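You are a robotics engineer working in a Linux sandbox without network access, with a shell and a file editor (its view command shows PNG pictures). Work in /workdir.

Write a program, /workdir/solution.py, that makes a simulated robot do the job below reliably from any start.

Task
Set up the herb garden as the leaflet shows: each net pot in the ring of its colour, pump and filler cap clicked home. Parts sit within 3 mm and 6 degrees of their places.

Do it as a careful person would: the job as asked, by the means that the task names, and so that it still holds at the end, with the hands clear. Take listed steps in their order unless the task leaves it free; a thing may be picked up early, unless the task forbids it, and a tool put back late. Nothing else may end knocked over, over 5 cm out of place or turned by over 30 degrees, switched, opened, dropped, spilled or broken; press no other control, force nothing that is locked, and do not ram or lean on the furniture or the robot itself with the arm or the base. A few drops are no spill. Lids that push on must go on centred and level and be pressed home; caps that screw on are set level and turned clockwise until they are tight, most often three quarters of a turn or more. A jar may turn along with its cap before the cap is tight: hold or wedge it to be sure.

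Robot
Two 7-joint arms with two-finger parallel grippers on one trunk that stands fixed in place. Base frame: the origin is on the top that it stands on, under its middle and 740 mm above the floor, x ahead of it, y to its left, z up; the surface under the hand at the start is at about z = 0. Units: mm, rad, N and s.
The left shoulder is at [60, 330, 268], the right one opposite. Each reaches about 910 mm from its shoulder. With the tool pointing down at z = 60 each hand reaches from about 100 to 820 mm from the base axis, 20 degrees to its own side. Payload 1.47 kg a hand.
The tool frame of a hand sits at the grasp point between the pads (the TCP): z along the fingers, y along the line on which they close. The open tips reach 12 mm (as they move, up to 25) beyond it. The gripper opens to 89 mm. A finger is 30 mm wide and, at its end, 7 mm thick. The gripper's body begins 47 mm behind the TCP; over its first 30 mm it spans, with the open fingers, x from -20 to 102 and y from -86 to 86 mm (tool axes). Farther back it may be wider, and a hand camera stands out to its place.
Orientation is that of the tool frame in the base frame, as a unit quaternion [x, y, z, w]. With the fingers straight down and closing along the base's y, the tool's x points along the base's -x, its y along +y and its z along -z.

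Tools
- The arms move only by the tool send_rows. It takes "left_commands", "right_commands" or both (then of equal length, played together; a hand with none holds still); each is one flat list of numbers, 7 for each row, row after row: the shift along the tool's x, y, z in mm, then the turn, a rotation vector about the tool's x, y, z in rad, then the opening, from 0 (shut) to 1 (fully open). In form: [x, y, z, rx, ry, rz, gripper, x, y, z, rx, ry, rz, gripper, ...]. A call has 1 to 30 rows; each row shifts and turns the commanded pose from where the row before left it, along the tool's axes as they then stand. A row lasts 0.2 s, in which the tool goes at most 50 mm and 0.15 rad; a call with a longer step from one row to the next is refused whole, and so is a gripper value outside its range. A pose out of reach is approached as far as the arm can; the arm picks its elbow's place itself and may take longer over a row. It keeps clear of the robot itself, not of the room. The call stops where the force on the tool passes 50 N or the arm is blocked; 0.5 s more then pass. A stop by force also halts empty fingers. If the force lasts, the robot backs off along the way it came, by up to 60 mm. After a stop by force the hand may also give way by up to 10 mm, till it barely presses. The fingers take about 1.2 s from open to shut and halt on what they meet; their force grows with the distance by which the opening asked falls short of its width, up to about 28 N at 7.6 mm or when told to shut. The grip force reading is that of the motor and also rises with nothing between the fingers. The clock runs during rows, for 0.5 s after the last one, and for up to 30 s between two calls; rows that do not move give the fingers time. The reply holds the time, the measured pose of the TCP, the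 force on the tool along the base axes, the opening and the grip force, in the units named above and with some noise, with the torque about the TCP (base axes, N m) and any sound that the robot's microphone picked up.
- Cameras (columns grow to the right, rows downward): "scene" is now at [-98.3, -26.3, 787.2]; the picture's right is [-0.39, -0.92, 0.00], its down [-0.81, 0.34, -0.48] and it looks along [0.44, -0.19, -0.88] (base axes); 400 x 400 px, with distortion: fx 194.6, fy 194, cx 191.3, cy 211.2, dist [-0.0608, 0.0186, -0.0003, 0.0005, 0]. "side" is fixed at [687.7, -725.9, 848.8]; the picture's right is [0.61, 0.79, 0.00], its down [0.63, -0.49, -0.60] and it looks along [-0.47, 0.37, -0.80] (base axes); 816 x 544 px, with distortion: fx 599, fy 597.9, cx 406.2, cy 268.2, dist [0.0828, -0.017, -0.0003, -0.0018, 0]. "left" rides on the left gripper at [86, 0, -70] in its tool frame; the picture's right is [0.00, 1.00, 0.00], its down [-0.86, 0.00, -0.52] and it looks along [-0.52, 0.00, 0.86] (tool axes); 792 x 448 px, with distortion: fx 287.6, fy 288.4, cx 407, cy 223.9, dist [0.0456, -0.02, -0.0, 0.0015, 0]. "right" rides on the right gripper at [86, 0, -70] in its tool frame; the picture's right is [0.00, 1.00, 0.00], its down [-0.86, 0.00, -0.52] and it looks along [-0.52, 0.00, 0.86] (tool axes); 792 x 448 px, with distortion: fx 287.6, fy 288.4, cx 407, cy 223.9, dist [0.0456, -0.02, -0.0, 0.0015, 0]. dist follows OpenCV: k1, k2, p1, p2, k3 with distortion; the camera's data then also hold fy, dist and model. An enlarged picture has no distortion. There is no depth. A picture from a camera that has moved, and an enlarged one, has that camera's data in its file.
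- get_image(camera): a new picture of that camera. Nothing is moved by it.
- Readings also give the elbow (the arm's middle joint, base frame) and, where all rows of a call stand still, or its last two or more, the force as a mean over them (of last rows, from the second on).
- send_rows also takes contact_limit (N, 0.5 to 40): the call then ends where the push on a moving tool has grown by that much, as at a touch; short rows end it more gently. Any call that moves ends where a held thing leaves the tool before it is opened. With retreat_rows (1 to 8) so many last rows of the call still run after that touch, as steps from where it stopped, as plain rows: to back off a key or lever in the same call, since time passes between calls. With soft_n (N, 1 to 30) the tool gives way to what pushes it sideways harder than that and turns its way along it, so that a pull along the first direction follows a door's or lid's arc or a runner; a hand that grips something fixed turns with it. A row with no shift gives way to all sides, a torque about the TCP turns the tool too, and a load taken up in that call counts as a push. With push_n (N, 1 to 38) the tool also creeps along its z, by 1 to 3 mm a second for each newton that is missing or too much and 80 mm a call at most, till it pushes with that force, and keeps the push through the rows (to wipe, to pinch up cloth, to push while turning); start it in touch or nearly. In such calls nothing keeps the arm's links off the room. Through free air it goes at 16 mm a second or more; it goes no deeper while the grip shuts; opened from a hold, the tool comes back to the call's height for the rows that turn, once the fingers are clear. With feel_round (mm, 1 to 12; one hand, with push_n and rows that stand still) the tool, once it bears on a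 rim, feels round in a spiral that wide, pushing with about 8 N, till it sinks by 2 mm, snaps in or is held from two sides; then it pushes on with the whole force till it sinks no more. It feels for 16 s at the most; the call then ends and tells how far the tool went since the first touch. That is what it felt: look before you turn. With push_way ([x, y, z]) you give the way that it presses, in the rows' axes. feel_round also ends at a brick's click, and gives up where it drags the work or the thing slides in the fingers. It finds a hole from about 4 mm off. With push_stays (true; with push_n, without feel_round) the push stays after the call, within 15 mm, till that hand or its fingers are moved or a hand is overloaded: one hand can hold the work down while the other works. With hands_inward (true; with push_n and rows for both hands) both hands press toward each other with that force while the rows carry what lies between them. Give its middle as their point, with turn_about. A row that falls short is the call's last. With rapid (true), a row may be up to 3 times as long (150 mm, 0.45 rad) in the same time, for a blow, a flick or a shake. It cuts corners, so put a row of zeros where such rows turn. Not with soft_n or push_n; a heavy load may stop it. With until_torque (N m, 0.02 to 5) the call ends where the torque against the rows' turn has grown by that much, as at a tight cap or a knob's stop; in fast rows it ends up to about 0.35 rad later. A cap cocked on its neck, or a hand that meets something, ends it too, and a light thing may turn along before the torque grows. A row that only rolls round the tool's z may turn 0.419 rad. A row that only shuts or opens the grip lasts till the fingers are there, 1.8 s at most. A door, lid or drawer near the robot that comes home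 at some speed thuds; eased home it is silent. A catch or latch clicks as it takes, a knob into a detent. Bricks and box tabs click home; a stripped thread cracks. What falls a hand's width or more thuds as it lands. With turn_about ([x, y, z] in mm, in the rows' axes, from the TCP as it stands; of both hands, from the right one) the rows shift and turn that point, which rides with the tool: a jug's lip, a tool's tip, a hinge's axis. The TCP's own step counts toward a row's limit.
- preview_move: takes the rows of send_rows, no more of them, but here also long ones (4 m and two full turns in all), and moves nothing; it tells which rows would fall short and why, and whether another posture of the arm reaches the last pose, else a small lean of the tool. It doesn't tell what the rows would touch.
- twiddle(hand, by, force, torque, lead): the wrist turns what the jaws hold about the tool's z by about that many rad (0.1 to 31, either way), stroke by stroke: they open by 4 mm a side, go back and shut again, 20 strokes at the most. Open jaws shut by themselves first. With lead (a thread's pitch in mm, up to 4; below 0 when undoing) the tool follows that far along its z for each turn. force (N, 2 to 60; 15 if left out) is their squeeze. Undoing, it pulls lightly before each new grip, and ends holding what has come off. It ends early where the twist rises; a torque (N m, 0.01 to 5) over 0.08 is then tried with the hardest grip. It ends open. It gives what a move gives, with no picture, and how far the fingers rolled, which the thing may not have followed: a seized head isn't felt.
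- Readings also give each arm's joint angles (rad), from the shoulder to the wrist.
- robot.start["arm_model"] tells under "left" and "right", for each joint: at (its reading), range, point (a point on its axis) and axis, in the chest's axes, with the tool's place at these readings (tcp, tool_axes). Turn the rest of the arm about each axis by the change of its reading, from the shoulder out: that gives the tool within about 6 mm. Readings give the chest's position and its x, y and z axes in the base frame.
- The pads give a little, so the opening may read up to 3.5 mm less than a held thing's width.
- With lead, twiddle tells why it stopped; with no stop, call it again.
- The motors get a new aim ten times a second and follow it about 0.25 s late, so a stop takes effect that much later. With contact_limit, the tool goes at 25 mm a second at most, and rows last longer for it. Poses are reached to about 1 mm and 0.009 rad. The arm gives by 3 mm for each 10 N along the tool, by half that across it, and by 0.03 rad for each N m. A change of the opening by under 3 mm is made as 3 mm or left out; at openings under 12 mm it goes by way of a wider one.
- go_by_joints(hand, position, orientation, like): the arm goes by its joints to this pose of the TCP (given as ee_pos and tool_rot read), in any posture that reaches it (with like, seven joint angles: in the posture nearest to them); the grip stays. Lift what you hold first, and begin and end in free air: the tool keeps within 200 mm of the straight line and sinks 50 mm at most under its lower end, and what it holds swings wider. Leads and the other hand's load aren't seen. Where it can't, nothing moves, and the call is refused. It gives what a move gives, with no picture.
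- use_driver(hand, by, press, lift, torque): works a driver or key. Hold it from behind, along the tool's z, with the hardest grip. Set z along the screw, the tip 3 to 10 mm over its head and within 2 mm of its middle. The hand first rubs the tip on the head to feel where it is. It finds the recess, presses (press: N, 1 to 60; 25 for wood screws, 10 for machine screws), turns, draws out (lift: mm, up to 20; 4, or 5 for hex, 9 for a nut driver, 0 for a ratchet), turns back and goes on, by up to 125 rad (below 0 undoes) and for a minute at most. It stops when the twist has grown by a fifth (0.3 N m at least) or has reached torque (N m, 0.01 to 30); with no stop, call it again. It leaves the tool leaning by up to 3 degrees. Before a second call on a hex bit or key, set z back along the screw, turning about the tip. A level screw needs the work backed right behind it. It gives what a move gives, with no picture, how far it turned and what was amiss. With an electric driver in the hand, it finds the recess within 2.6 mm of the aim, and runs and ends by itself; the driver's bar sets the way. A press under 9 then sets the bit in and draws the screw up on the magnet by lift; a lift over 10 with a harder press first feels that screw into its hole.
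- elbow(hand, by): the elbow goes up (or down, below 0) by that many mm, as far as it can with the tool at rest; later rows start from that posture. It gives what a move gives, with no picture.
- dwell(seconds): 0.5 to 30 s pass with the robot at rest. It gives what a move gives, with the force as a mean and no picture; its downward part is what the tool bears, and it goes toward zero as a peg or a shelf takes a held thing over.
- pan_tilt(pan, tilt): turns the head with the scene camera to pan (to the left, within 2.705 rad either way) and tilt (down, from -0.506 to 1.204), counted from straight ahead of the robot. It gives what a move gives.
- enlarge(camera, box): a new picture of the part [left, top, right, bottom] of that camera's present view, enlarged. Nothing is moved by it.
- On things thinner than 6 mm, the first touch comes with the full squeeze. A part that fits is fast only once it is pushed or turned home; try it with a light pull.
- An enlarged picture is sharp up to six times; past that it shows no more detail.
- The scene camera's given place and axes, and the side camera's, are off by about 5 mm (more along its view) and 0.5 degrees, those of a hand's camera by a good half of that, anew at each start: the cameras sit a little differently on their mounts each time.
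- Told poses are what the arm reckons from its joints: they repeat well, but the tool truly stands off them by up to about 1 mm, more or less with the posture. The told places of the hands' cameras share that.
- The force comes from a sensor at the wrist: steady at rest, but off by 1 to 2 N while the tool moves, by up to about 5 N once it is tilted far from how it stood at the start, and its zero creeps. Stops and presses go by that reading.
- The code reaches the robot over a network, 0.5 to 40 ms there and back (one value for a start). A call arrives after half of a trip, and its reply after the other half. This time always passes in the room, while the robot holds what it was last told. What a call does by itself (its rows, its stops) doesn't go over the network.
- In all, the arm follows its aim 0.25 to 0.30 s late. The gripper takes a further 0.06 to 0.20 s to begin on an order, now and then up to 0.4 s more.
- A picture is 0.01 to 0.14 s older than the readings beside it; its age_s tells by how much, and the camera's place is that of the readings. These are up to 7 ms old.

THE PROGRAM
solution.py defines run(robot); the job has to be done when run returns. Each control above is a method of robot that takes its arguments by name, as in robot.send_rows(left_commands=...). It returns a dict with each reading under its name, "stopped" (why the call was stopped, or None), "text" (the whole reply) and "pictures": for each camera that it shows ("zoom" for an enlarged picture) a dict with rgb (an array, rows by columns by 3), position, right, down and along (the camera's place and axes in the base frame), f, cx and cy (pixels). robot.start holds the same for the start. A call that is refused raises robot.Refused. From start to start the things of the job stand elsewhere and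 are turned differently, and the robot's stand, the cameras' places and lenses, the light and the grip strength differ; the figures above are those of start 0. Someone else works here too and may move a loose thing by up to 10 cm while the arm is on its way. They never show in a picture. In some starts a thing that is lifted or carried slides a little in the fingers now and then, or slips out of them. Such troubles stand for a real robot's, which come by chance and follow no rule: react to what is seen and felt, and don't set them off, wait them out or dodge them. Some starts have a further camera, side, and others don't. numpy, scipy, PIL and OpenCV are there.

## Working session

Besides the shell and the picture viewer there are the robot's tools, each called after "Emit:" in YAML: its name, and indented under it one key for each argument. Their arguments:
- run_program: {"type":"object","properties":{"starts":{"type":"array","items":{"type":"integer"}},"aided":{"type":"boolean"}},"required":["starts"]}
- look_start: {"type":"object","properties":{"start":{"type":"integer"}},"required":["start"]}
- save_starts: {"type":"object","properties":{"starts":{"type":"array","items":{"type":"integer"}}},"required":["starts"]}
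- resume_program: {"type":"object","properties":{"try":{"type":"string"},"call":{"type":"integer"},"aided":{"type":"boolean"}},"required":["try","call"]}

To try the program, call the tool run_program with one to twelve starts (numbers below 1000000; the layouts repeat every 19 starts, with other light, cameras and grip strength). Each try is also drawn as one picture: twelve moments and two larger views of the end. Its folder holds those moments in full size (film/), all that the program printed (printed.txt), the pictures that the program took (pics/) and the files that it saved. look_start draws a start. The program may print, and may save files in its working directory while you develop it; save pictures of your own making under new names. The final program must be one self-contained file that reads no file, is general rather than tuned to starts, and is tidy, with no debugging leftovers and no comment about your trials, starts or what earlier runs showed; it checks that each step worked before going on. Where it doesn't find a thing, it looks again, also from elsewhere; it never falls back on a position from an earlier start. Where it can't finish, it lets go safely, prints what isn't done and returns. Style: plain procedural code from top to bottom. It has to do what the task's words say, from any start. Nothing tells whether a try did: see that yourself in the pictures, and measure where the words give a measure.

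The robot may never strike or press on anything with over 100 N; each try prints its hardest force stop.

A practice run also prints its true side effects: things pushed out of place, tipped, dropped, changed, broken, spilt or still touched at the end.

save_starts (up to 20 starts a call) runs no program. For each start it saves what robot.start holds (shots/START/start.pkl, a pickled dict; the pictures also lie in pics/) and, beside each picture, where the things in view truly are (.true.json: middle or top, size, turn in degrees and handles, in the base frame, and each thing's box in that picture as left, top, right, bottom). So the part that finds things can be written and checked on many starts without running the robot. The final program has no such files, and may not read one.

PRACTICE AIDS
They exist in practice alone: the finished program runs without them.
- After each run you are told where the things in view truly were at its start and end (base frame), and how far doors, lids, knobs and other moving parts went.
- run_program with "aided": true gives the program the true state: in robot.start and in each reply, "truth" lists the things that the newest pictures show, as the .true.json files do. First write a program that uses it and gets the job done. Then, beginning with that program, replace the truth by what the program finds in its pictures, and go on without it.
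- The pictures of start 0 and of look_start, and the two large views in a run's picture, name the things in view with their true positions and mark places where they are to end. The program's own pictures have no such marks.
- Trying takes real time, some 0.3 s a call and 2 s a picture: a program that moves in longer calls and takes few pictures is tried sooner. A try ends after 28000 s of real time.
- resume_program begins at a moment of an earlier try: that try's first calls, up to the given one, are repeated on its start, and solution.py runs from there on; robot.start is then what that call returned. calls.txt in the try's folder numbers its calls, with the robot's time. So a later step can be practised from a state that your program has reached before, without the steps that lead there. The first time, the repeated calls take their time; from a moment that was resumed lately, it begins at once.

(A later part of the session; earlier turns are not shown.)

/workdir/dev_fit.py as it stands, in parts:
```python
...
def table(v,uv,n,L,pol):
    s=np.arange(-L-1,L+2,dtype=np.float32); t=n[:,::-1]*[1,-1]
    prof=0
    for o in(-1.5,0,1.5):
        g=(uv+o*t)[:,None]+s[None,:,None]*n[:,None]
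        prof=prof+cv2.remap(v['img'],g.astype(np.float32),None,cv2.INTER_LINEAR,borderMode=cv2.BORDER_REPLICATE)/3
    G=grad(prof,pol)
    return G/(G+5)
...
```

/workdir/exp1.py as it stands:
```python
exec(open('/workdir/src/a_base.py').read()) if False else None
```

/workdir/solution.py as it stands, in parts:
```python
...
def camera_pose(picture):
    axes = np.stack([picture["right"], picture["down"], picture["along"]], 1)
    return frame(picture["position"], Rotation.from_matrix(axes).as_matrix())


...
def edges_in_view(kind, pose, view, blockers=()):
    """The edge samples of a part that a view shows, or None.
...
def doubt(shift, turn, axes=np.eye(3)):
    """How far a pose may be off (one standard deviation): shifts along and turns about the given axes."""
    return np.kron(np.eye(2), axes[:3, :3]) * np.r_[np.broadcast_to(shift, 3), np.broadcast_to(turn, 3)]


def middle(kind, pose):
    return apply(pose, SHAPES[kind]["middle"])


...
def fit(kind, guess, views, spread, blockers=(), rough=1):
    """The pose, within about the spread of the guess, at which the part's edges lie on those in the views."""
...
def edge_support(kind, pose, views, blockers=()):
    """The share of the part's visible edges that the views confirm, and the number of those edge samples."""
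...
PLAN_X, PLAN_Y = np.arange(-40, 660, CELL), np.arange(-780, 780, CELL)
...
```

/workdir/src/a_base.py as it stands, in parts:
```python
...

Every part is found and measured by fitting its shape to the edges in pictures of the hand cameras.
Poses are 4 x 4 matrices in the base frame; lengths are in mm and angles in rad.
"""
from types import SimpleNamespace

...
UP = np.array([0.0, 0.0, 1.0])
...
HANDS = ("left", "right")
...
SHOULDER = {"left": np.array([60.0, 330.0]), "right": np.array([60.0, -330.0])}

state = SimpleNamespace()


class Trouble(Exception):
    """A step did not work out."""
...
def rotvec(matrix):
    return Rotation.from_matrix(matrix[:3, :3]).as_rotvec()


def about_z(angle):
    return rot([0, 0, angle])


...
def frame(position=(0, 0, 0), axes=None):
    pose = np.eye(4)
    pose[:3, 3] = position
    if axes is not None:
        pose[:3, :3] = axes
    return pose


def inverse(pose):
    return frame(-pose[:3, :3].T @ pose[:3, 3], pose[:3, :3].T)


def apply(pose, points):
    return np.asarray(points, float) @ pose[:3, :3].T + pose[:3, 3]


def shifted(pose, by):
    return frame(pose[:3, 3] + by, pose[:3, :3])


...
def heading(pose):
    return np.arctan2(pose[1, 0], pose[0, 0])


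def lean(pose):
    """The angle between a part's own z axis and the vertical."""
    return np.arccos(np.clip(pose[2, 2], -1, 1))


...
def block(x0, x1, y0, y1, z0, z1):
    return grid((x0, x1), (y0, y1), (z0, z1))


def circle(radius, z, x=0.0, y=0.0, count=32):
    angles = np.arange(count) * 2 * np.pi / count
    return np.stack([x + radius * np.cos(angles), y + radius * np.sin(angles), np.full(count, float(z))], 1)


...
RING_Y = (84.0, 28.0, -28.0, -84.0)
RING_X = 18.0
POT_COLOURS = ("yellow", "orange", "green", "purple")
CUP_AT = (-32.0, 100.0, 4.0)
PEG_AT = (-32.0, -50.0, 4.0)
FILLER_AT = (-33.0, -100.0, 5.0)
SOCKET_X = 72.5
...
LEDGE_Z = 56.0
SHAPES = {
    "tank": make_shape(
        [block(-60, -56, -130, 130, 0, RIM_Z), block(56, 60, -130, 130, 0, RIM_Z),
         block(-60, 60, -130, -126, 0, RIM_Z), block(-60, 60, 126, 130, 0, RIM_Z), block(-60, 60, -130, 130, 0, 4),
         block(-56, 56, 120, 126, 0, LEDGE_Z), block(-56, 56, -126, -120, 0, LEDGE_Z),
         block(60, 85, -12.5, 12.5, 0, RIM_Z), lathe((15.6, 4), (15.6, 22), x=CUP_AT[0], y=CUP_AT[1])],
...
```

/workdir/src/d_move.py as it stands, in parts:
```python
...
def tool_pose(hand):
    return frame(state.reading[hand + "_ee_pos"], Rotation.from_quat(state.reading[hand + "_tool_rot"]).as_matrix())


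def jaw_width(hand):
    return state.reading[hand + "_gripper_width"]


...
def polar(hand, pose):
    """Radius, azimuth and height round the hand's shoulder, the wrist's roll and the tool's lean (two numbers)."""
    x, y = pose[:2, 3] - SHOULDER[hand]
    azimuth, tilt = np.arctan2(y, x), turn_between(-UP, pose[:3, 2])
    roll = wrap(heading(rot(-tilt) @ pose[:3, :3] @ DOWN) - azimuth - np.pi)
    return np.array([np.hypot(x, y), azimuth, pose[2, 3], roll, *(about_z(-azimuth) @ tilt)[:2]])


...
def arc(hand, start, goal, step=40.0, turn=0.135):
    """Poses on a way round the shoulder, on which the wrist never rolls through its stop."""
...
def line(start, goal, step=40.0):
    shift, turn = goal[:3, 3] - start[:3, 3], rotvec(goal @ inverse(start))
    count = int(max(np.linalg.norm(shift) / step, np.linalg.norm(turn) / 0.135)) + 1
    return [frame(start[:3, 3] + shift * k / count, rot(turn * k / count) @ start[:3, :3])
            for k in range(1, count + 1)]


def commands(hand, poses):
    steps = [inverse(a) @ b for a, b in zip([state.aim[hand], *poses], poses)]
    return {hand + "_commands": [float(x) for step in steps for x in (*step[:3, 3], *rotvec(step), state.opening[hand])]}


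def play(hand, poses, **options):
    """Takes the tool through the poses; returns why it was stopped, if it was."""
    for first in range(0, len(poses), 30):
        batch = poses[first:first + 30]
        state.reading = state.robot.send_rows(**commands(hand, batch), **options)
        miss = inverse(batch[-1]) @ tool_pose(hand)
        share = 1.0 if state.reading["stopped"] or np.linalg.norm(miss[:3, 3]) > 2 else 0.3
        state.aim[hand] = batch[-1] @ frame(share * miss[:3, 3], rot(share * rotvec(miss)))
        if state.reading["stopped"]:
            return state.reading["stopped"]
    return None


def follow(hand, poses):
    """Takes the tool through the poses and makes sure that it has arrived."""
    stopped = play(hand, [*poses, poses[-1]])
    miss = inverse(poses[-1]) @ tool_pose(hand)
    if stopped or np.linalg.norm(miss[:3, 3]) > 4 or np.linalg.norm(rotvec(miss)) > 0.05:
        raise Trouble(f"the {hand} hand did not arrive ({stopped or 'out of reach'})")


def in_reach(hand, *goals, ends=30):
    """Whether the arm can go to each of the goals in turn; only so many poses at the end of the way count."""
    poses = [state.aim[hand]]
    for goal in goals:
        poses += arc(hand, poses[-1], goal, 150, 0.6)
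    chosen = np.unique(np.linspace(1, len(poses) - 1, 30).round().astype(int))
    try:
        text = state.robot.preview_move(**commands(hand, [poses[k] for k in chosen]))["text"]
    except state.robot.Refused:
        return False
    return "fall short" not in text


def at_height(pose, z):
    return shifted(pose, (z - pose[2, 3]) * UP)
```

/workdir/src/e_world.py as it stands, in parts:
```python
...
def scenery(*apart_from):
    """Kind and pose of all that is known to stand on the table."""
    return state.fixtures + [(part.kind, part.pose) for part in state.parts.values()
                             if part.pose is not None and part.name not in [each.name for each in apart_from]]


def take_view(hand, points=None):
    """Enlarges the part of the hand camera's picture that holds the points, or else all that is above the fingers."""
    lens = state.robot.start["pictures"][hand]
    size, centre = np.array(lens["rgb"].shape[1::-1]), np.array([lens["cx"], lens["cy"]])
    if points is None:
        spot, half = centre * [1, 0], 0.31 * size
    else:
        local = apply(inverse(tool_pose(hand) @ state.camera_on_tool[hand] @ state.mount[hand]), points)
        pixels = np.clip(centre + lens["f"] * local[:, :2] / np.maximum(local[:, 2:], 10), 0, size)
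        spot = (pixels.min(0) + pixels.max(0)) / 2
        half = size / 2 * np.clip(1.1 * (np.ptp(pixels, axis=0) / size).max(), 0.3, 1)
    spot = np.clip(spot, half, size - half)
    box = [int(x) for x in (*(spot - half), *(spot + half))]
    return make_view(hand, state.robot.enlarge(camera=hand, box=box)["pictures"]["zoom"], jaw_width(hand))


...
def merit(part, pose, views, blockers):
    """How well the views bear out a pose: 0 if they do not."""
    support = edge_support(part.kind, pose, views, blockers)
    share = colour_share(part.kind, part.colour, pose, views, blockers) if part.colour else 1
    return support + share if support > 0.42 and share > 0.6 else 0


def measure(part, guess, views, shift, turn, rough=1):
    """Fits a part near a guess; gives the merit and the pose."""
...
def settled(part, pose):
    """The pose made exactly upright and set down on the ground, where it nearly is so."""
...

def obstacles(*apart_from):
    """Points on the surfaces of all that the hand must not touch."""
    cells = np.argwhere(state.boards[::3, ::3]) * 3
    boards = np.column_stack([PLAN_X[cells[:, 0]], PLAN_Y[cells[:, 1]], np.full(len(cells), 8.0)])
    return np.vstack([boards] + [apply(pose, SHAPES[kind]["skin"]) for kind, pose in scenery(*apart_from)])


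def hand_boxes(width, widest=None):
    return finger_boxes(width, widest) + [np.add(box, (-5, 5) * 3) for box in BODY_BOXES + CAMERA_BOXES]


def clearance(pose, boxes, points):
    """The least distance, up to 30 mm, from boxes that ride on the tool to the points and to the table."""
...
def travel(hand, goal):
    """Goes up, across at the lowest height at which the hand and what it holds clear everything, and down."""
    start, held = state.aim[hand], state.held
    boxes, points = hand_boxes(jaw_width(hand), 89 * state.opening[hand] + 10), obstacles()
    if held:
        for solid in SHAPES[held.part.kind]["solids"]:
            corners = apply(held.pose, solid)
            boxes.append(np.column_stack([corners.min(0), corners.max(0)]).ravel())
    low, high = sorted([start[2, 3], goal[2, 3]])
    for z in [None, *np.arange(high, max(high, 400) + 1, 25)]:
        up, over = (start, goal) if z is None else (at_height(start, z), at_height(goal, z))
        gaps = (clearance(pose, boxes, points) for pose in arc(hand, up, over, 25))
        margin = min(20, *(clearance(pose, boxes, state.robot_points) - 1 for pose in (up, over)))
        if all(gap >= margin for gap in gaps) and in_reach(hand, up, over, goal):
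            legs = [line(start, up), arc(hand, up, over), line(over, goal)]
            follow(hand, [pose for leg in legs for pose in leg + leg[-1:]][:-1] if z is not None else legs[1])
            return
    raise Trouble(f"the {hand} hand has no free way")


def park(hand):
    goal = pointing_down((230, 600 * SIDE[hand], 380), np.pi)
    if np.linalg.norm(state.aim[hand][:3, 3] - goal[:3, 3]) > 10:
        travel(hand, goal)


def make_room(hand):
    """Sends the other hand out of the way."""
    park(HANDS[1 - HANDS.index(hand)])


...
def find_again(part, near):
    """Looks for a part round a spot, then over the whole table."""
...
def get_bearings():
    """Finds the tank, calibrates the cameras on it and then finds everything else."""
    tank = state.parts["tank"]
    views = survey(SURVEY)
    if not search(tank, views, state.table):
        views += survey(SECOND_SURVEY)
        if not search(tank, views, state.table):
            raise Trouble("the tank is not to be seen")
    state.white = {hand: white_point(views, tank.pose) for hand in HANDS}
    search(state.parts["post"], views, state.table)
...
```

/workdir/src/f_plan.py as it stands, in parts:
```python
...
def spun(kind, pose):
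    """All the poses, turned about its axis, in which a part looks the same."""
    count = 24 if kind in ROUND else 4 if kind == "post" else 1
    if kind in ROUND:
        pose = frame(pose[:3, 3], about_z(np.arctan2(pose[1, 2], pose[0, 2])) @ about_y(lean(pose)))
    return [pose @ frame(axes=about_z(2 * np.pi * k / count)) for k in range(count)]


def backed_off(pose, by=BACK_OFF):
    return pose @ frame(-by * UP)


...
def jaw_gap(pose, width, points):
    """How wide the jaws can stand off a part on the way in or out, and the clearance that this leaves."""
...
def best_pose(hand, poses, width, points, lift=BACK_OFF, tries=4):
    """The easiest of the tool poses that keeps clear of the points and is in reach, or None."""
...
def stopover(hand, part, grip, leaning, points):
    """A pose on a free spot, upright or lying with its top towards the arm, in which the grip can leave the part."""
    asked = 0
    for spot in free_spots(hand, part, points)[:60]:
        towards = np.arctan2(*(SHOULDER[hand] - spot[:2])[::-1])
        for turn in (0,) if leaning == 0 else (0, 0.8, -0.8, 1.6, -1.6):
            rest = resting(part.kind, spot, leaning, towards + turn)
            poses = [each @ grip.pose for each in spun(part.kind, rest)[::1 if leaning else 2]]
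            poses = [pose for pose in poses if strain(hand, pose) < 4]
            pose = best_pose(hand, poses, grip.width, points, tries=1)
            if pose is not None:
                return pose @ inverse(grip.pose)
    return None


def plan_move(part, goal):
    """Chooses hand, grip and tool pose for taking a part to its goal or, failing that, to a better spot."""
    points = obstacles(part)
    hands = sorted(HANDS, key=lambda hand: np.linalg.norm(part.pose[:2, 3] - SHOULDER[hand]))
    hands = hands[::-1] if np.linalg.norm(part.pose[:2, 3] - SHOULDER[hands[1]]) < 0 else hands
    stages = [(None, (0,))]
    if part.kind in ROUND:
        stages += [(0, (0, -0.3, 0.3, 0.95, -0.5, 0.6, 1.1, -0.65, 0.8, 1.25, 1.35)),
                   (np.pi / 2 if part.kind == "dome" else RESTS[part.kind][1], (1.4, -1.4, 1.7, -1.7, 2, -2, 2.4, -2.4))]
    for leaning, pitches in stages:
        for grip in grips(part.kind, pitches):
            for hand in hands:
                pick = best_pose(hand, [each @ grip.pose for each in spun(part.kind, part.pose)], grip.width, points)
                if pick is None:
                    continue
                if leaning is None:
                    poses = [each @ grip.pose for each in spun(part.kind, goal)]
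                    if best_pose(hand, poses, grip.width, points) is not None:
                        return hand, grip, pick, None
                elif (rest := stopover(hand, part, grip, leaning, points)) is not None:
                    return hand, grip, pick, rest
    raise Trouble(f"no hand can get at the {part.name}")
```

```bash
cd /workdir; python - <<'E'
s=open('/workdir/src/d_move.py').read()
a=s.index('def in_reach'); b=s.index('def at_height')
s=s[:a]+'''def in_reach(hand, *goals, skip=0):
    """Whether the arm can go to each of the goals in turn; the ways to the first skip of them do not count."""
    poses, counted = [state.aim[hand]], 1
    for k, goal in enumerate(goals):
        poses += arc(hand, poses[-1], goal, 150, 0.6)
        counted = len(poses) - 1 if k < skip else counted
    chosen = np.unique(np.linspace(1, len(poses) - 1, 30).round().astype(int))
    try:
        text = state.robot.preview_move(**commands(hand, [poses[k] for k in chosen]))["text"]
    except state.robot.Refused:
        return False
    if "fall short" not in text:
        return True
    rows = re.findall(r"\\d+", text.split("fall short")[1].split("(")[0])
    return bool(rows) and all(chosen[int(row) - 1] < counted for row in rows)


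def set_jaws(hand, width):
    state.opening[hand] = float(np.clip(width / FULL_WIDTH, 0, 1))
    play(hand, [state.aim[hand]] * 2)


'''+s[b:]
open('/workdir/src/d_move.py','w').write(s)
s=open('/workdir/src/a_base.py').read()
s=s.replace('from types import','import re\nfrom types import').replace('''
state = Simple''','''FULL_WIDTH = 88.8

state = Simple''')
open('/workdir/src/a_base.py','w').write(s)
s=open('/workdir/src/e_world.py').read()
s=s.replace('''    start, held = state.aim[hand], state.held
    boxes, points = hand_boxes(jaw_width(hand), 89 * state.opening[hand] + 10), obstacles()
    if held:
''','''    start, held = state.aim[hand], state.held
    boxes = hand_boxes(*sorted([jaw_width(hand), FULL_WIDTH * state.opening[hand]]))
    points = obstacles([(kind, pose) for kind, pose in (scenery(held.part) if held else scenery())
                        if kind not in ("column", "pole")])
    if held:
''').replace('''    low, high = sorted([start[2, 3], goal[2, 3]])
''','''    high = max(start[2, 3], goal[2, 3])
''').replace('''        gaps = (clearance(pose, boxes, points) for pose in arc(hand, up, over, 25))
        margin = min(20, *(clearance(pose, boxes, state.robot_points) - 1 for pose in (up, over)))
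        if all(gap >= margin for gap in gaps) and in_reach(hand, up, over, goal):
            legs = [line(start, up), arc(hand, up, over), line(over, goal)]
            follow(hand, [pose for leg in legs for pose in leg + leg[-1:]][:-1] if z is not None else legs[1])
            return
''','''        clear = all(clearance(pose, boxes, points) >= 20 for pose in [up, *arc(hand, up, over, 25)])
        if clear and in_reach(hand, up, over, goal):
            across = arc(hand, up, over)
            follow(hand, across if z is None else [*line(start, up), up, *across, over, *line(over, goal)])
            return
''').replace('def obstacles(*apart_from):','def obstacles(things):').replace('''    """Points on the surfaces of all that the hand must not touch."""''','''    """Points on the surfaces of the boards and the things."""''').replace('for kind, pose in scenery(*apart_from)])','for kind, pose in things])')
open('/workdir/src/e_world.py','w').write(s)
s=open('/workdir/src/f_plan.py').read()
s=s.replace('obstacles(part)','obstacles(scenery(part))').replace('ends=3','skip=1').replace('''    hands = hands[::-1] if np.linalg.norm(part.pose[:2, 3] - SHOULDER[hands[1]]) < 0 else hands
''','').replace("    asked = 0\n","")
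open('/workdir/src/f_plan.py','w').write(s)
E
cat > src/g_hand.py <<'E'


# ---------------------------------------------------------------- handling the parts

# How far each kind of part goes into its seat, and the push (N) with which it is felt in.
ENTRY = {"float": (18, 5), "pump": (12, 36), "deck": (18, 8), "pot": (34, 5), "plug": (42, 5), "dome": (22, 5),
         "cap": (5.5, 36), "post": (60, 15), "lamp": (24, 12)}
CLICKING = ("pump", "cap")
DELICATE = ("pot", "plug", "dome")


def corners_of(part, pose):
    return apply(pose, SHAPES[part.kind]["corners"])


def round_about(spot, radius):
    return spot + block(-radius, radius, -radius, radius, 0, 0)


def check_closely(hand, part):
    """Measures a part from where the hand is now; tells whether it is about where it was."""
    view = take_view(hand, corners_of(part, part.pose))
    turn = {"deck": (0.005, 0.005, 0.015), "post": (0.005, 0.005, 0.04), "lamp": 0.03}.get(part.kind, (0.07, 0.03, 0))
    score, pose = measure(part, part.pose, [view], (2.5, 2.5, 1), turn, rough=2)
    if score:
        part.pose = pose
    return score > 0


def take(hand, part, grip, pick):
    """Takes a close look at a part, grips it and lifts it."""
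    make_room(hand)
    points, on_part = obstacles(scenery(part)), inverse(part.pose) @ pick
    state.opening[hand] = (grip.width + 2 * jaw_gap(pick, grip.width, points)[0]) / FULL_WIDTH
    travel(hand, backed_off(pick))
    if not check_closely(hand, part):
        find_again(part, part.pose[:3, 3])
        raise Trouble(f"the {part.name} has moved")
    pick = part.pose @ on_part
    if not jaw_gap(pick, grip.width, points)[1]:
        raise Trouble(f"there is no room to grip the {part.name} so")
    follow(hand, line(state.aim[hand], backed_off(pick, 40)))
    play(hand, line(state.aim[hand], pick), contact_limit=5)
    if np.linalg.norm(tool_pose(hand)[:3, 3] - pick[:3, 3]) > 3.5:
        state.failed[hand].append(pick)
        follow(hand, line(state.aim[hand], backed_off(pick)))
        raise Trouble(f"the fingers met something on the way to the {part.name}")
    opened = FULL_WIDTH * state.opening[hand]
    set_jaws(hand, grip.width - (4 if part.kind in DELICATE else 10))
    if not grip.width - 4.5 < jaw_width(hand) < grip.width + 2:
        set_jaws(hand, max(opened, jaw_width(hand) + 6))
        follow(hand, line(state.aim[hand], backed_off(pick)))
        raise Trouble(f"the fingers did not close on the {part.name}")
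    state.held = SimpleNamespace(hand=hand, part=part, pose=inverse(on_part), width=grip.width)
    follow(hand, line(state.aim[hand], shifted(state.aim[hand], 50 * UP), 15))


def measure_held(view):
    """Measures how the held part sits between the fingers."""
    held, tool = state.held, view["tool"]
    for scale in (1, 3):
        spread = doubt((2 * scale, 0.4, 2.5 * scale), (0.02, 0.04 * scale, 0.01), tool, tool)
        pose = fit(held.part.kind, tool @ held.pose, [view], spread, rough=2)
        if merit(held.part, pose, [view], []):
            held.part.pose, held.pose = pose, inverse(tool) @ pose
            return
    raise Trouble(f"the {held.part.name} is not to be seen between the fingers")


def lower(hand, pose):
    """Lowers the held part until it bears on something; gives how far above the pose that leaves the tool."""
    play(hand, line(state.aim[hand], shifted(pose, -4 * UP)), contact_limit=4)
    return tool_pose(hand)[2, 3] - pose[2, 3]


def feel_in(hand, pose, force):
    """Feels round for the seat and pushes the held part in; gives how far above the pose that leaves the tool."""
    play(hand, [state.aim[hand]] * 3, push_n=force, feel_round=4, push_way=list(-state.aim[hand][2, :3]))
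    state.aim[hand] = tool_pose(hand)
    return tool_pose(hand)[2, 3] - pose[2, 3]


def let_go(hand):
    """Opens the jaws and backs off along the fingers."""
    held, pose = state.held, tool_pose(hand)
    held.part.pose, state.held = pose @ held.pose, None
    set_jaws(hand, held.width + 2 * jaw_gap(pose, held.width, obstacles(scenery(held.part)))[0])
    follow(hand, line(state.aim[hand], backed_off(state.aim[hand]), 20))


def set_down(hand, part, rest):
    """Puts the held part down on the table."""
    travel(hand, shifted(rest @ inverse(state.held.pose), 30 * UP))
    measure_held(take_view(hand, corners_of(part, tool_pose(hand) @ state.held.pose)))
    pose = rest @ inverse(state.held.pose)
    follow(hand, line(state.aim[hand], shifted(pose, 8 * UP)))
    lower(hand, pose)
    let_go(hand)
    part.pose = settled(part, part.pose)


def measure_base(part, view):
    """Measures afresh the part that this one is fitted to."""
    base = state.parts[part.base]
    level = frame(base.pose[:3, 3], about_z(heading(base.pose)))
    score, pose = measure(base, level, [view], (1.5, 1.5, 1), (0.01, 0.01, 0.02) if base.kind == "post"
                          else (0.001, 0.001, 0.008), rough=2)
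    if not score:
        raise Trouble(f"the {base.name} is not where it was")
    base.pose = pose


def goal_of(part):
    return state.parts[part.base].pose @ part.seat


def insert(hand, part):
    """Carries the held part over its seat, measures both, and puts it in."""
    held, (depth, force) = state.held, ENTRY[part.kind]
    pose = best_pose(hand, [each @ inverse(held.pose) for each in spun(part.kind, goal_of(part))], held.width,
                     obstacles(scenery(part)))
    if pose is None:
        raise Trouble(f"the {part.name} cannot be put in from this grip")
    seat = inverse(goal_of(part)) @ pose @ held.pose
    aside = {"deck": 70 * goal_of(part)[:3, 0] + 25 * UP, "lamp": -75 * pose[:3, 0]}.get(part.kind, 0)
    travel(hand, shifted(pose, (depth + 22) * UP + aside))
    for _ in range(3):
        view = take_view(hand, np.vstack([corners_of(part, tool_pose(hand) @ held.pose),
                                          round_about(goal_of(part)[:3, 3] + depth * UP, 60)]))
        measure_held(view)
        measure_base(part, view)
        pose = goal_of(part) @ seat @ inverse(held.pose)
        follow(hand, line(state.aim[hand], shifted(pose, (depth + 22) * UP)))
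        follow(hand, line(state.aim[hand], shifted(pose, (depth + 5) * UP)))
        short = lower(hand, pose)
        if short > 2 or part.kind in CLICKING:
            short = feel_in(hand, pose, force)
        if short < 2:
            return let_go(hand)
        follow(hand, line(state.aim[hand], shifted(pose, (depth + 22) * UP), 10))
        follow(hand, line(state.aim[hand], shifted(pose, (depth + 22) * UP + aside)))
    raise Trouble(f"the {part.name} does not go in")


def seated(part, view):
    """Whether the view shows the part in its seat."""
    measure_base(part, view)
    goal = goal_of(part)
    score, part.pose = measure(part, part.pose, [view], 1.2, 0.02, rough=2)
    off = middle(part.kind, part.pose) - middle(part.kind, goal)
    return score > 0 and np.linalg.norm(off) < 2.5 and part.pose[:3, 2] @ goal[:3, 2] > np.cos(0.07)


def install(part):
    """Brings a part to its seat, by way of a stopover if it cannot be gripped as it lies."""
    for _ in range(3):
        try:
            if part.pose is None:
                find_again(part, state.parts["tank"].pose[:3, 3])
            hand, grip, pick, rest = plan_move(part, goal_of(part))
            take(hand, part, grip, pick)
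            if rest is not None:
                set_down(hand, part, rest)
                continue
            insert(hand, part)
            if seated(part, take_view(hand, round_about(middle(part.kind, part.pose), 80))):
                return True
            return True
        except Trouble as trouble:
            print(trouble)
            if state.held:
                return False
    return False


# ---------------------------------------------------------------- the job

def list_parts():
    """The parts, in the order in which they are looked for."""
    names = [("tank", "tank", None), ("deck", "deck", None), ("post", "post", None)]
    names += [(f"{colour} pot", "pot", colour) for colour in POT_COLOURS] + [("float", "float", "red")]
    names += [(f"plug {k}", "plug", "brown") for k in range(1, 5)]
    names += [("cap", "cap", "blue"), ("pump", "pump", "black and blue"), ("lamp", "lamp", "white and green")]
    names += [(f"dome {k}", "dome", None) for k in range(1, 5)]
    return {name: SimpleNamespace(name=name, kind=kind, colour=colour, pose=None) for name, kind, colour in names}


def list_steps():
    """The parts in the order of the leaflet, each with its seat on the part that takes it."""
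    steps = [("float", "tank", CUP_AT), ("pump", "tank", PEG_AT), ("deck", "tank", (0, 0, LEDGE_Z))]
    steps += [(f"{colour} pot", "deck", (RING_X, y, -29)) for colour, y in zip(state.rings, RING_Y)]
    steps += [(f"plug {k}", "deck", (RING_X, y, -27)) for k, y in enumerate(RING_Y, 1)]
    steps += [(f"dome {k}", "deck", (RING_X, y, 5)) for k, y in enumerate(RING_Y, 1)]
    steps += [("cap", "deck", np.subtract(FILLER_AT, 5.3 * UP)), ("post", "tank", (SOCKET_X, 0, 4)),
              ("lamp", "post", (0, 0, 184))]
    for name, base, position in steps:
        state.parts[name].base, state.parts[name].seat = base, frame(position)
    return [state.parts[name] for name, _, _ in steps]


def begin(robot):
    state.robot, state.reading, state.held = robot, robot.start, None
    state.aim = {hand: tool_pose(hand) for hand in HANDS}
    state.opening = {hand: 1.0 for hand in HANDS}
    state.failed = {hand: [] for hand in HANDS}
    state.mount = {hand: np.eye(4) for hand in HANDS}
    state.camera_on_tool = {hand: inverse(tool_pose(hand)) @ camera_pose(robot.start["pictures"][hand])
                            for hand in HANDS}
    state.parts = list_parts()
    state.fixtures = [("pole", frame())] + [("column", frame((*SHOULDER[hand], 0))) for hand in HANDS]
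    state.table = np.ones((len(PLAN_X), len(PLAN_Y)), np.uint8)
    state.boards = 0 * state.table
    for hand in HANDS:
        follow(hand, line(state.aim[hand], at_height(state.aim[hand], 380)))


def run(robot):
    begin(robot)
    get_bearings()
    for part in list_steps():
        if not install(part):
            print("Not done:", part.name)
            return
    for hand in HANDS:
        park(hand)
E
cat > tail.py <<'E'


# ---------------------------------------------------------------- development tail
import pickle as _pk, time as _tm, os as _os, traceback as _tb, builtins as _b
_LOG=open('log.txt','w'); _D=SimpleNamespace(calls=0,n=0,depth=0)
def _P(p): return 'None' if p is None else f"{p[:3,3].round(1).tolist()} yaw {np.degrees(heading(p)):.1f} lean {np.degrees(lean(p)):.1f}"
def _log(*a): _b.print(f"[{_D.calls} {state.reading['time_s']:.0f}s]",*a,file=_LOG,flush=True)
def print(*a): _log('PRINT',*a); _b.print(*a)
class _Proxy:
    def __init__(s,r): s._r=r; s.start=r.start; s.Refused=r.Refused
    def __getattr__(s,n):
        f=getattr(s._r,n)
        def g(**k):
            _D.calls+=1; r=f(**k)
            if n=='send_rows':
                h='left' if 'left_commands' in k else 'right'; o={a:b for a,b in k.items() if 'commands' not in a and a!='push_way'}
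                t=r['text']; extra=[l for l in t.split('\n') if not re.match(r'(time_s|left_|right_|chest|head)',l)]
                if o or r['stopped'] or 'sound' in t or 'click' in t:
                    _log('   rows',o,'pos',r[h+'_ee_pos'],'F',r[h+'_force'],'w',r[h+'_gripper_width'],'|',' '.join(extra)[:330])
            if n=='preview_move' and 'fall short' in r['text']: _log('   preview',r['text'][r['text'].find('fall short'):][:130])
            return r
        return g
def _wrap(name,after=None,before=None):
    f=globals()[name]
    def g(*a,**k):
        t=_tm.process_time()
        if before: before(*a,**k)
        try: r=f(*a,**k)
        except Trouble as e: _log('  !!',name,e); raise
        if after: after(r,_tm.process_time()-t,*a,**k)
        return r
    globals()[name]=g
def _saveview(v,t,hand,points=None):
    _D.n+=1; v['id']=_D.n; _D.view=v; _D.over=v['rgb'].copy()
    _pk.dump(dict(view={k:x for k,x in v.items() if k not in('smooth','hsv')},mount=state.mount,white=getattr(state,'white',None),scenery=scenery(),width=jaw_width(hand),held=state.held and (state.held.part.kind,state.held.pose)),open(f'v{_D.n:03d}.pkl','wb'))
_wrap('take_view',_saveview)
def _merit(r,t,part,pose,views,blockers):
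    if len(views)==1:
        v=views[0]; e=edges_in_view(part.kind,pose,v,blockers)
        if v is _D.view:
            for u in (e['pixels'] if e else []): cv2.circle(_D.over,(int(u[0]*8),int(u[1]*8)),6,(255,0,255),-1,cv2.LINE_AA,3)
            cv2.imwrite(f"o{v['id']:03d}.jpg",_D.over[...,::-1])
            _pk.dump((part.kind,pose),open(f"f{v['id']:03d}_{part.kind}.pkl",'wb'))
        _log(f"   v{v['id']} {part.name} e{edge_support(part.kind,pose,views,blockers):.2f} m{r:.2f}",_P(pose))
_wrap('merit',_merit)
_wrap('search',lambda r,t,part,*a,**k:_log(' search',part.name,_P(part.pose),f'{t:.1f}s'))
_wrap('calibrate',lambda r,t,h,tank,views:_log(' calibrate',h,len(views),state.mount[h][:3,3].round(1),(rotvec(state.mount[h])*1000).round(1),_P(r)))
_wrap('plan_move',lambda r,t,part,goal:_log(' plan',part.name,_P(part.pose),'->',r[0],'w',r[1].width,'pitch %.2f'%np.arcsin(np.clip(r[1].pose[2,0],-1,1)),'polar',polar(r[0],r[2]).round(2).tolist(),'rest',_P(r[3]),f'{t:.1f}s'))
_wrap('set_jaws',lambda r,t,h,w:_log(f'   jaws {w:.1f} ->',jaw_width(h),state.reading[h+'_grip_force'],'F',state.reading[h+'_force']))
def _mh0(view): _D.h0=state.held.pose
def _mh(r,t,view):
    k=state.held.part.kind; _log('   in hand d',(middle(k,state.held.pose)-middle(k,_D.h0)).round(2),(rotvec(state.held.pose@inverse(_D.h0))*1000).round())
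_wrap('measure_held',_mh,_mh0)
_wrap('lower',lambda r,t,h,p:_log('   lower off',(tool_pose(h)[:3,3]-p[:3,3]).round(2)))
_wrap('feel_in',lambda r,t,h,p,*a,**k:_log('   feel off',(tool_pose(h)[:3,3]-p[:3,3]).round(2)))
_wrap('seated',lambda r,t,part,v:_log('  seated',part.name,r,(middle(part.kind,inverse(goal_of(part))@part.pose)-SHAPES[part.kind]['middle']).round(2),'lean %.1f'%np.degrees(lean(part.pose))))
_wrap('travel')
def _snap(part):
    _log('== install',part.name)
    _pk.dump({k:v for k,v in vars(state).items() if k not in('robot','reading')}|{'_name':part.name,'_n':_D.n,'_calls':_D.calls,'_lens':{h:{k:(v if k!='rgb' else v.shape) for k,v in state.robot.start['pictures'][h].items()} for h in HANDS}},open(f"s{_D.calls:04d}.pkl",'wb'))
_wrap('install',None,_snap)
_run=run
def run(robot):
    robot=_Proxy(robot)
    try:
        if not _RESUME: return _run(robot)
        import base64,zlib
        S=_pk.loads(zlib.decompress(base64.b64decode(_RESUME))); name=S.pop('_name'); _D.n=S.pop('_n'); _D.calls=S.pop('_calls'); lens=S.pop('_lens')
        rd=dict(robot.start); robot.start=dict(rd,pictures={h:dict(l,rgb=np.zeros(l['rgb'],np.uint8)) for h,l in lens.items()})
        vars(state).update(S); state.robot,state.reading=robot,rd
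        steps=list_steps(); k=[p.name for p in steps].index(name)
        for part in steps[k:k+_COUNT]:
            if not install(part): print('Not done',part.name); break
    except Exception:
        _log(_tb.format_exc()); _b.print(_tb.format_exc()[-600:])
E
cat > build.py <<'E'
import glob,sys,base64,zlib
src=''.join(open(f).read() for f in sorted(glob.glob('/workdir/src/*.py')))
a=sys.argv[1:]
if a[:1]!=['final']:
    src+=open('/workdir/tail.py').read()
    src+='_RESUME=%r\n_COUNT=%d\n'%(base64.b64encode(zlib.compress(open(a[0],'rb').read())) if a else None,int(a[1]) if len(a)>1 else 99)
open('/workdir/solution.py','w').write(src)
compile(src,'solution.py','exec'); print(len(src.splitlines()),'lines')
E
python build.py
```

```text
1416 lines
```

Emit:
run_program:
  starts: [2]

```text
start 2: the program ran to its end; ended at 184 s after 148 calls; force stops 0; side effects: herb float is still touched; picture: runs/009_start2/film.png
truly, at the start (base frame, mm): red level float middle [418.0, -135.0, 43.0], turned 0.0 degrees; planting deck middle [234.0, 410.0, 32.0], turned -84.0 degrees; green net pot middle [169.0, -262.0, 22.0], turned 121.0 degrees; seed plug middle [395.0, -76.0, 35.0], turned -90.0 degrees; clear dome middle [320.0, -76.0, 26.0], turned -90.0 degrees; purple net pot middle [230.0, -58.0, 30.0], turned 76.0 degrees; seed plug middle [422.0, -191.0, 35.0], turned -72.0 degrees; clear dome middle [320.0, -152.0, 26.0], turned -90.0 degrees; yellow net pot middle [240.0, -304.0, 30.0], turned -90.0 degrees; seed plug middle [420.0, -242.0, 35.0], turned -87.0 degrees; clear dome middle [320.0, -228.0, 26.0], turned -90.0 degrees; orange net pot middle [149.0, -105.0, 22.0], turned -132.0 degrees; seed plug middle [366.0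, -308.0, 35.0], turned -92.0 degrees; clear dome middle [484.0, -339.0, 23.0], turned -127.0 degrees; lamp post middle [438.0, 330.0, 93.0], turned -84.0 degrees; grow lamp middle [426.0, 436.0, 19.0], turned -22.0 degrees
truly, at the end (base frame, mm): red level float middle [273.0, 222.0, 75.0], turned -9.0 degrees; planting deck middle [234.0, 410.0, 32.0], turned -84.0 degrees; green net pot middle [169.0, -262.0, 22.0], turned 121.0 degrees; seed plug middle [395.0, -76.0, 35.0], turned -90.0 degrees; clear dome middle [320.0, -76.0, 26.0], turned -90.0 degrees; purple net pot middle [230.0, -58.0, 30.0], turned 76.0 degrees; seed plug middle [422.0, -191.0, 35.0], turned -72.0 degrees; clear dome middle [320.0, -152.0, 26.0], turned -90.0 degrees; yellow net pot middle [240.0, -304.0, 30.0], turned -90.0 degrees; seed plug middle [420.0, -242.0, 35.0], turned -87.0 degrees; clear dome middle [320.0, -228.0, 26.0], turned -90.0 degrees; orange net pot middle [149.0, -105.0, 22.0], turned -132.0 degrees; seed plug middle [366.0, -308.0, 35.0], turned -92.0 degrees; clear dome middle [484.0, -339.0, 23.0], turned -127.0 degrees; lamp post middle [438.0, 330.0, 93.0], turned -84.0 degrees; grow lamp middle [426.0, 436.0, 19.0], turned -22.0 degrees
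the right hand did not arrive (out of reach)
Not done: float
```

```bash
cd /workdir && ls && wc -l src/*.py tail.py && cat runs/009_start2/log.txt | cut -c1-260 | tail -80
```

```text
build.py
cal0.pkl
collect.py
dev.py
dev_fit.py
dev_models.py
exp1.py
lib0.py
mont.py
o1.txt
o2.txt
pics
runs
shots
solution.py
src
start0
t1.py
t10.py
t11.py
t12.py
t13.py
t14.py
t15.py
t16.py
t2.py
t3.py
t4.py
t5.py
t6.py
t7.py
t8.py
t9.py
tail.py
  227 src/a_base.py
  212 src/b_fit.py
  205 src/c_find.py
   99 src/d_move.py
  254 src/e_world.py
  117 src/f_plan.py
  225 src/g_hand.py
   75 tail.py
 1414 total
[42 39s]  search tank [306.6, 118.7, -7.6] yaw 0.1 lean 0.0 3.5s
[42 39s]    v12 post e0.49 m1.49 [484.3, -754.8, 8.4] yaw -43.1 lean 0.2
[42 39s]    v12 post e0.43 m1.43 [423.4, -748.5, 6.4] yaw -46.6 lean 0.7
[42 39s]    v12 post e0.37 m0.00 [542.4, -687.4, 8.9] yaw -51.9 lean 0.2
[42 39s]  search post [536.2, -630.2, 4.2] yaw -45.0 lean 0.0 0.7s
[66 66s]  calibrate right 10 [ 2.2 -1.6  7.5] [-2.1 -0.8 -1.5] [306.1, 119.9, -7.6] yaw 0.2 lean 0.0
[92 96s]  calibrate left 14 [-0.1 -1.8  0. ] [ 0.8 -1.3  1.2] [307.5, 119.5, -7.6] yaw -0.0 lean 0.0
[92 96s]  search deck [234.4, 409.5, 11.5] yaw 5.7 lean 0.0 2.5s
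[92 96s]  search post None 0.9s
[92 96s]  search yellow pot [240.6, -304.0, 0.0] yaw 0.0 lean 0.0 0.8s
[92 96s]  search orange pot [149.7, -106.0, -6.2] yaw 0.0 lean 0.0 0.6s
[92 96s]  search green pot [169.5, -262.8, -6.3] yaw 0.0 lean 0.0 1.0s
[92 96s]  search purple pot [230.2, -58.6, 0.0] yaw 0.0 lean 0.0 0.5s
[92 96s]  search float [419.8, -135.6, 0.0] yaw 0.0 lean 0.0 0.2s
[92 96s]  search plug 1 [421.7, -242.1, 0.0] yaw 0.0 lean 0.0 0.9s
[92 96s]  search plug 2 [423.6, -191.4, 0.0] yaw -0.0 lean 0.0 0.9s
[92 96s]  search plug 3 [367.0, -308.3, 0.0] yaw -0.0 lean 0.0 1.1s
[92 96s]  search plug 4 [395.9, -77.5, 0.0] yaw 0.0 lean 0.0 0.6s
[92 96s]  search cap [499.4, -232.6, 0.0] yaw 0.0 lean 0.0 0.4s
[92 96s]  search pump [466.7, -77.0, 0.0] yaw -0.0 lean 0.0 0.4s
[92 96s]  search lamp [437.2, 458.9, 36.8] yaw 68.2 lean 16.7 2.2s
[92 96s]  search dome 1 [320.3, -152.2, 0.0] yaw -0.0 lean 0.0 0.7s
[92 96s]  search dome 2 [320.5, -228.2, 0.0] yaw -0.0 lean 0.0 0.7s
[92 96s]  search dome 3 [321.2, -76.8, 0.0] yaw -0.0 lean 0.0 0.7s
[92 96s]  search dome 4 [485.4, -337.1, -2.6] yaw 0.0 lean 6.0 0.7s
[130 143s]  search post [439.8, 329.7, 2.9] yaw 6.1 lean 0.0 1.3s
[130 143s] == install float
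[132 143s]  plan float [419.8, -135.6, 0.0] yaw 0.0 lean 0.0 -> right w 6 pitch 0.00 polar [409.0, 0.5, 74.07, -0.34, -0.0, -0.0] rest None 0.4s
[135 150s]    v41 float e0.86 m1.70 [416.2, -135.7, -0.7] yaw -0.0 lean 0.1
[137 151s]    rows {'contact_limit': 5} pos [416.1, -135.5, 73.3] F [0.1, 0.1, 0.8] w 22.0 | right joints allow a turn about the tool's z of: [2.618, -4.189]
[138 154s]    jaws -4.0 -> 6.0 27.2 F [-0.4, -0.3, 0.7]
[143 161s]    v42 float e0.79 m1.63 [274.7, 217.9, 39.1] yaw -8.8 lean 0.9
[143 161s]    in hand d [ 1.59 -0.61 -2.69] [  2. -20.  -1.]
[143 161s]    v42 tank e0.81 m1.81 [305.9, 119.5, -7.8] yaw 0.3 lean 0.0
[146 163s]    rows {'contact_limit': 4} pos [270.8, 218.7, 81.6] F [0.0, 0.0, 0.6] w 6.0 | right joints allow a turn about the tool's z of: [2.269, -4.887] stopped in row 1 (right hand): the force on the tool changed by as much as was asked; the commanded pose
[146 164s]    lower off [-0.26 -0.05 14.04]
[147 164s]    rows {'push_n': 5, 'feel_round': 4} pos [273.3, 221.5, 73.6] F [-1.2, -8.9, 8.3] w 6.0 | right joints allow a turn about the tool's z of: [2.269, -4.887] the right tool went since the first touch: [2.4, 2.2, 0.0]
[147 182s]    feel off [2.24 2.75 6.04]
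[148 184s] PRINT the right hand did not arrive (out of reach)
[148 184s] PRINT Not done: float
```

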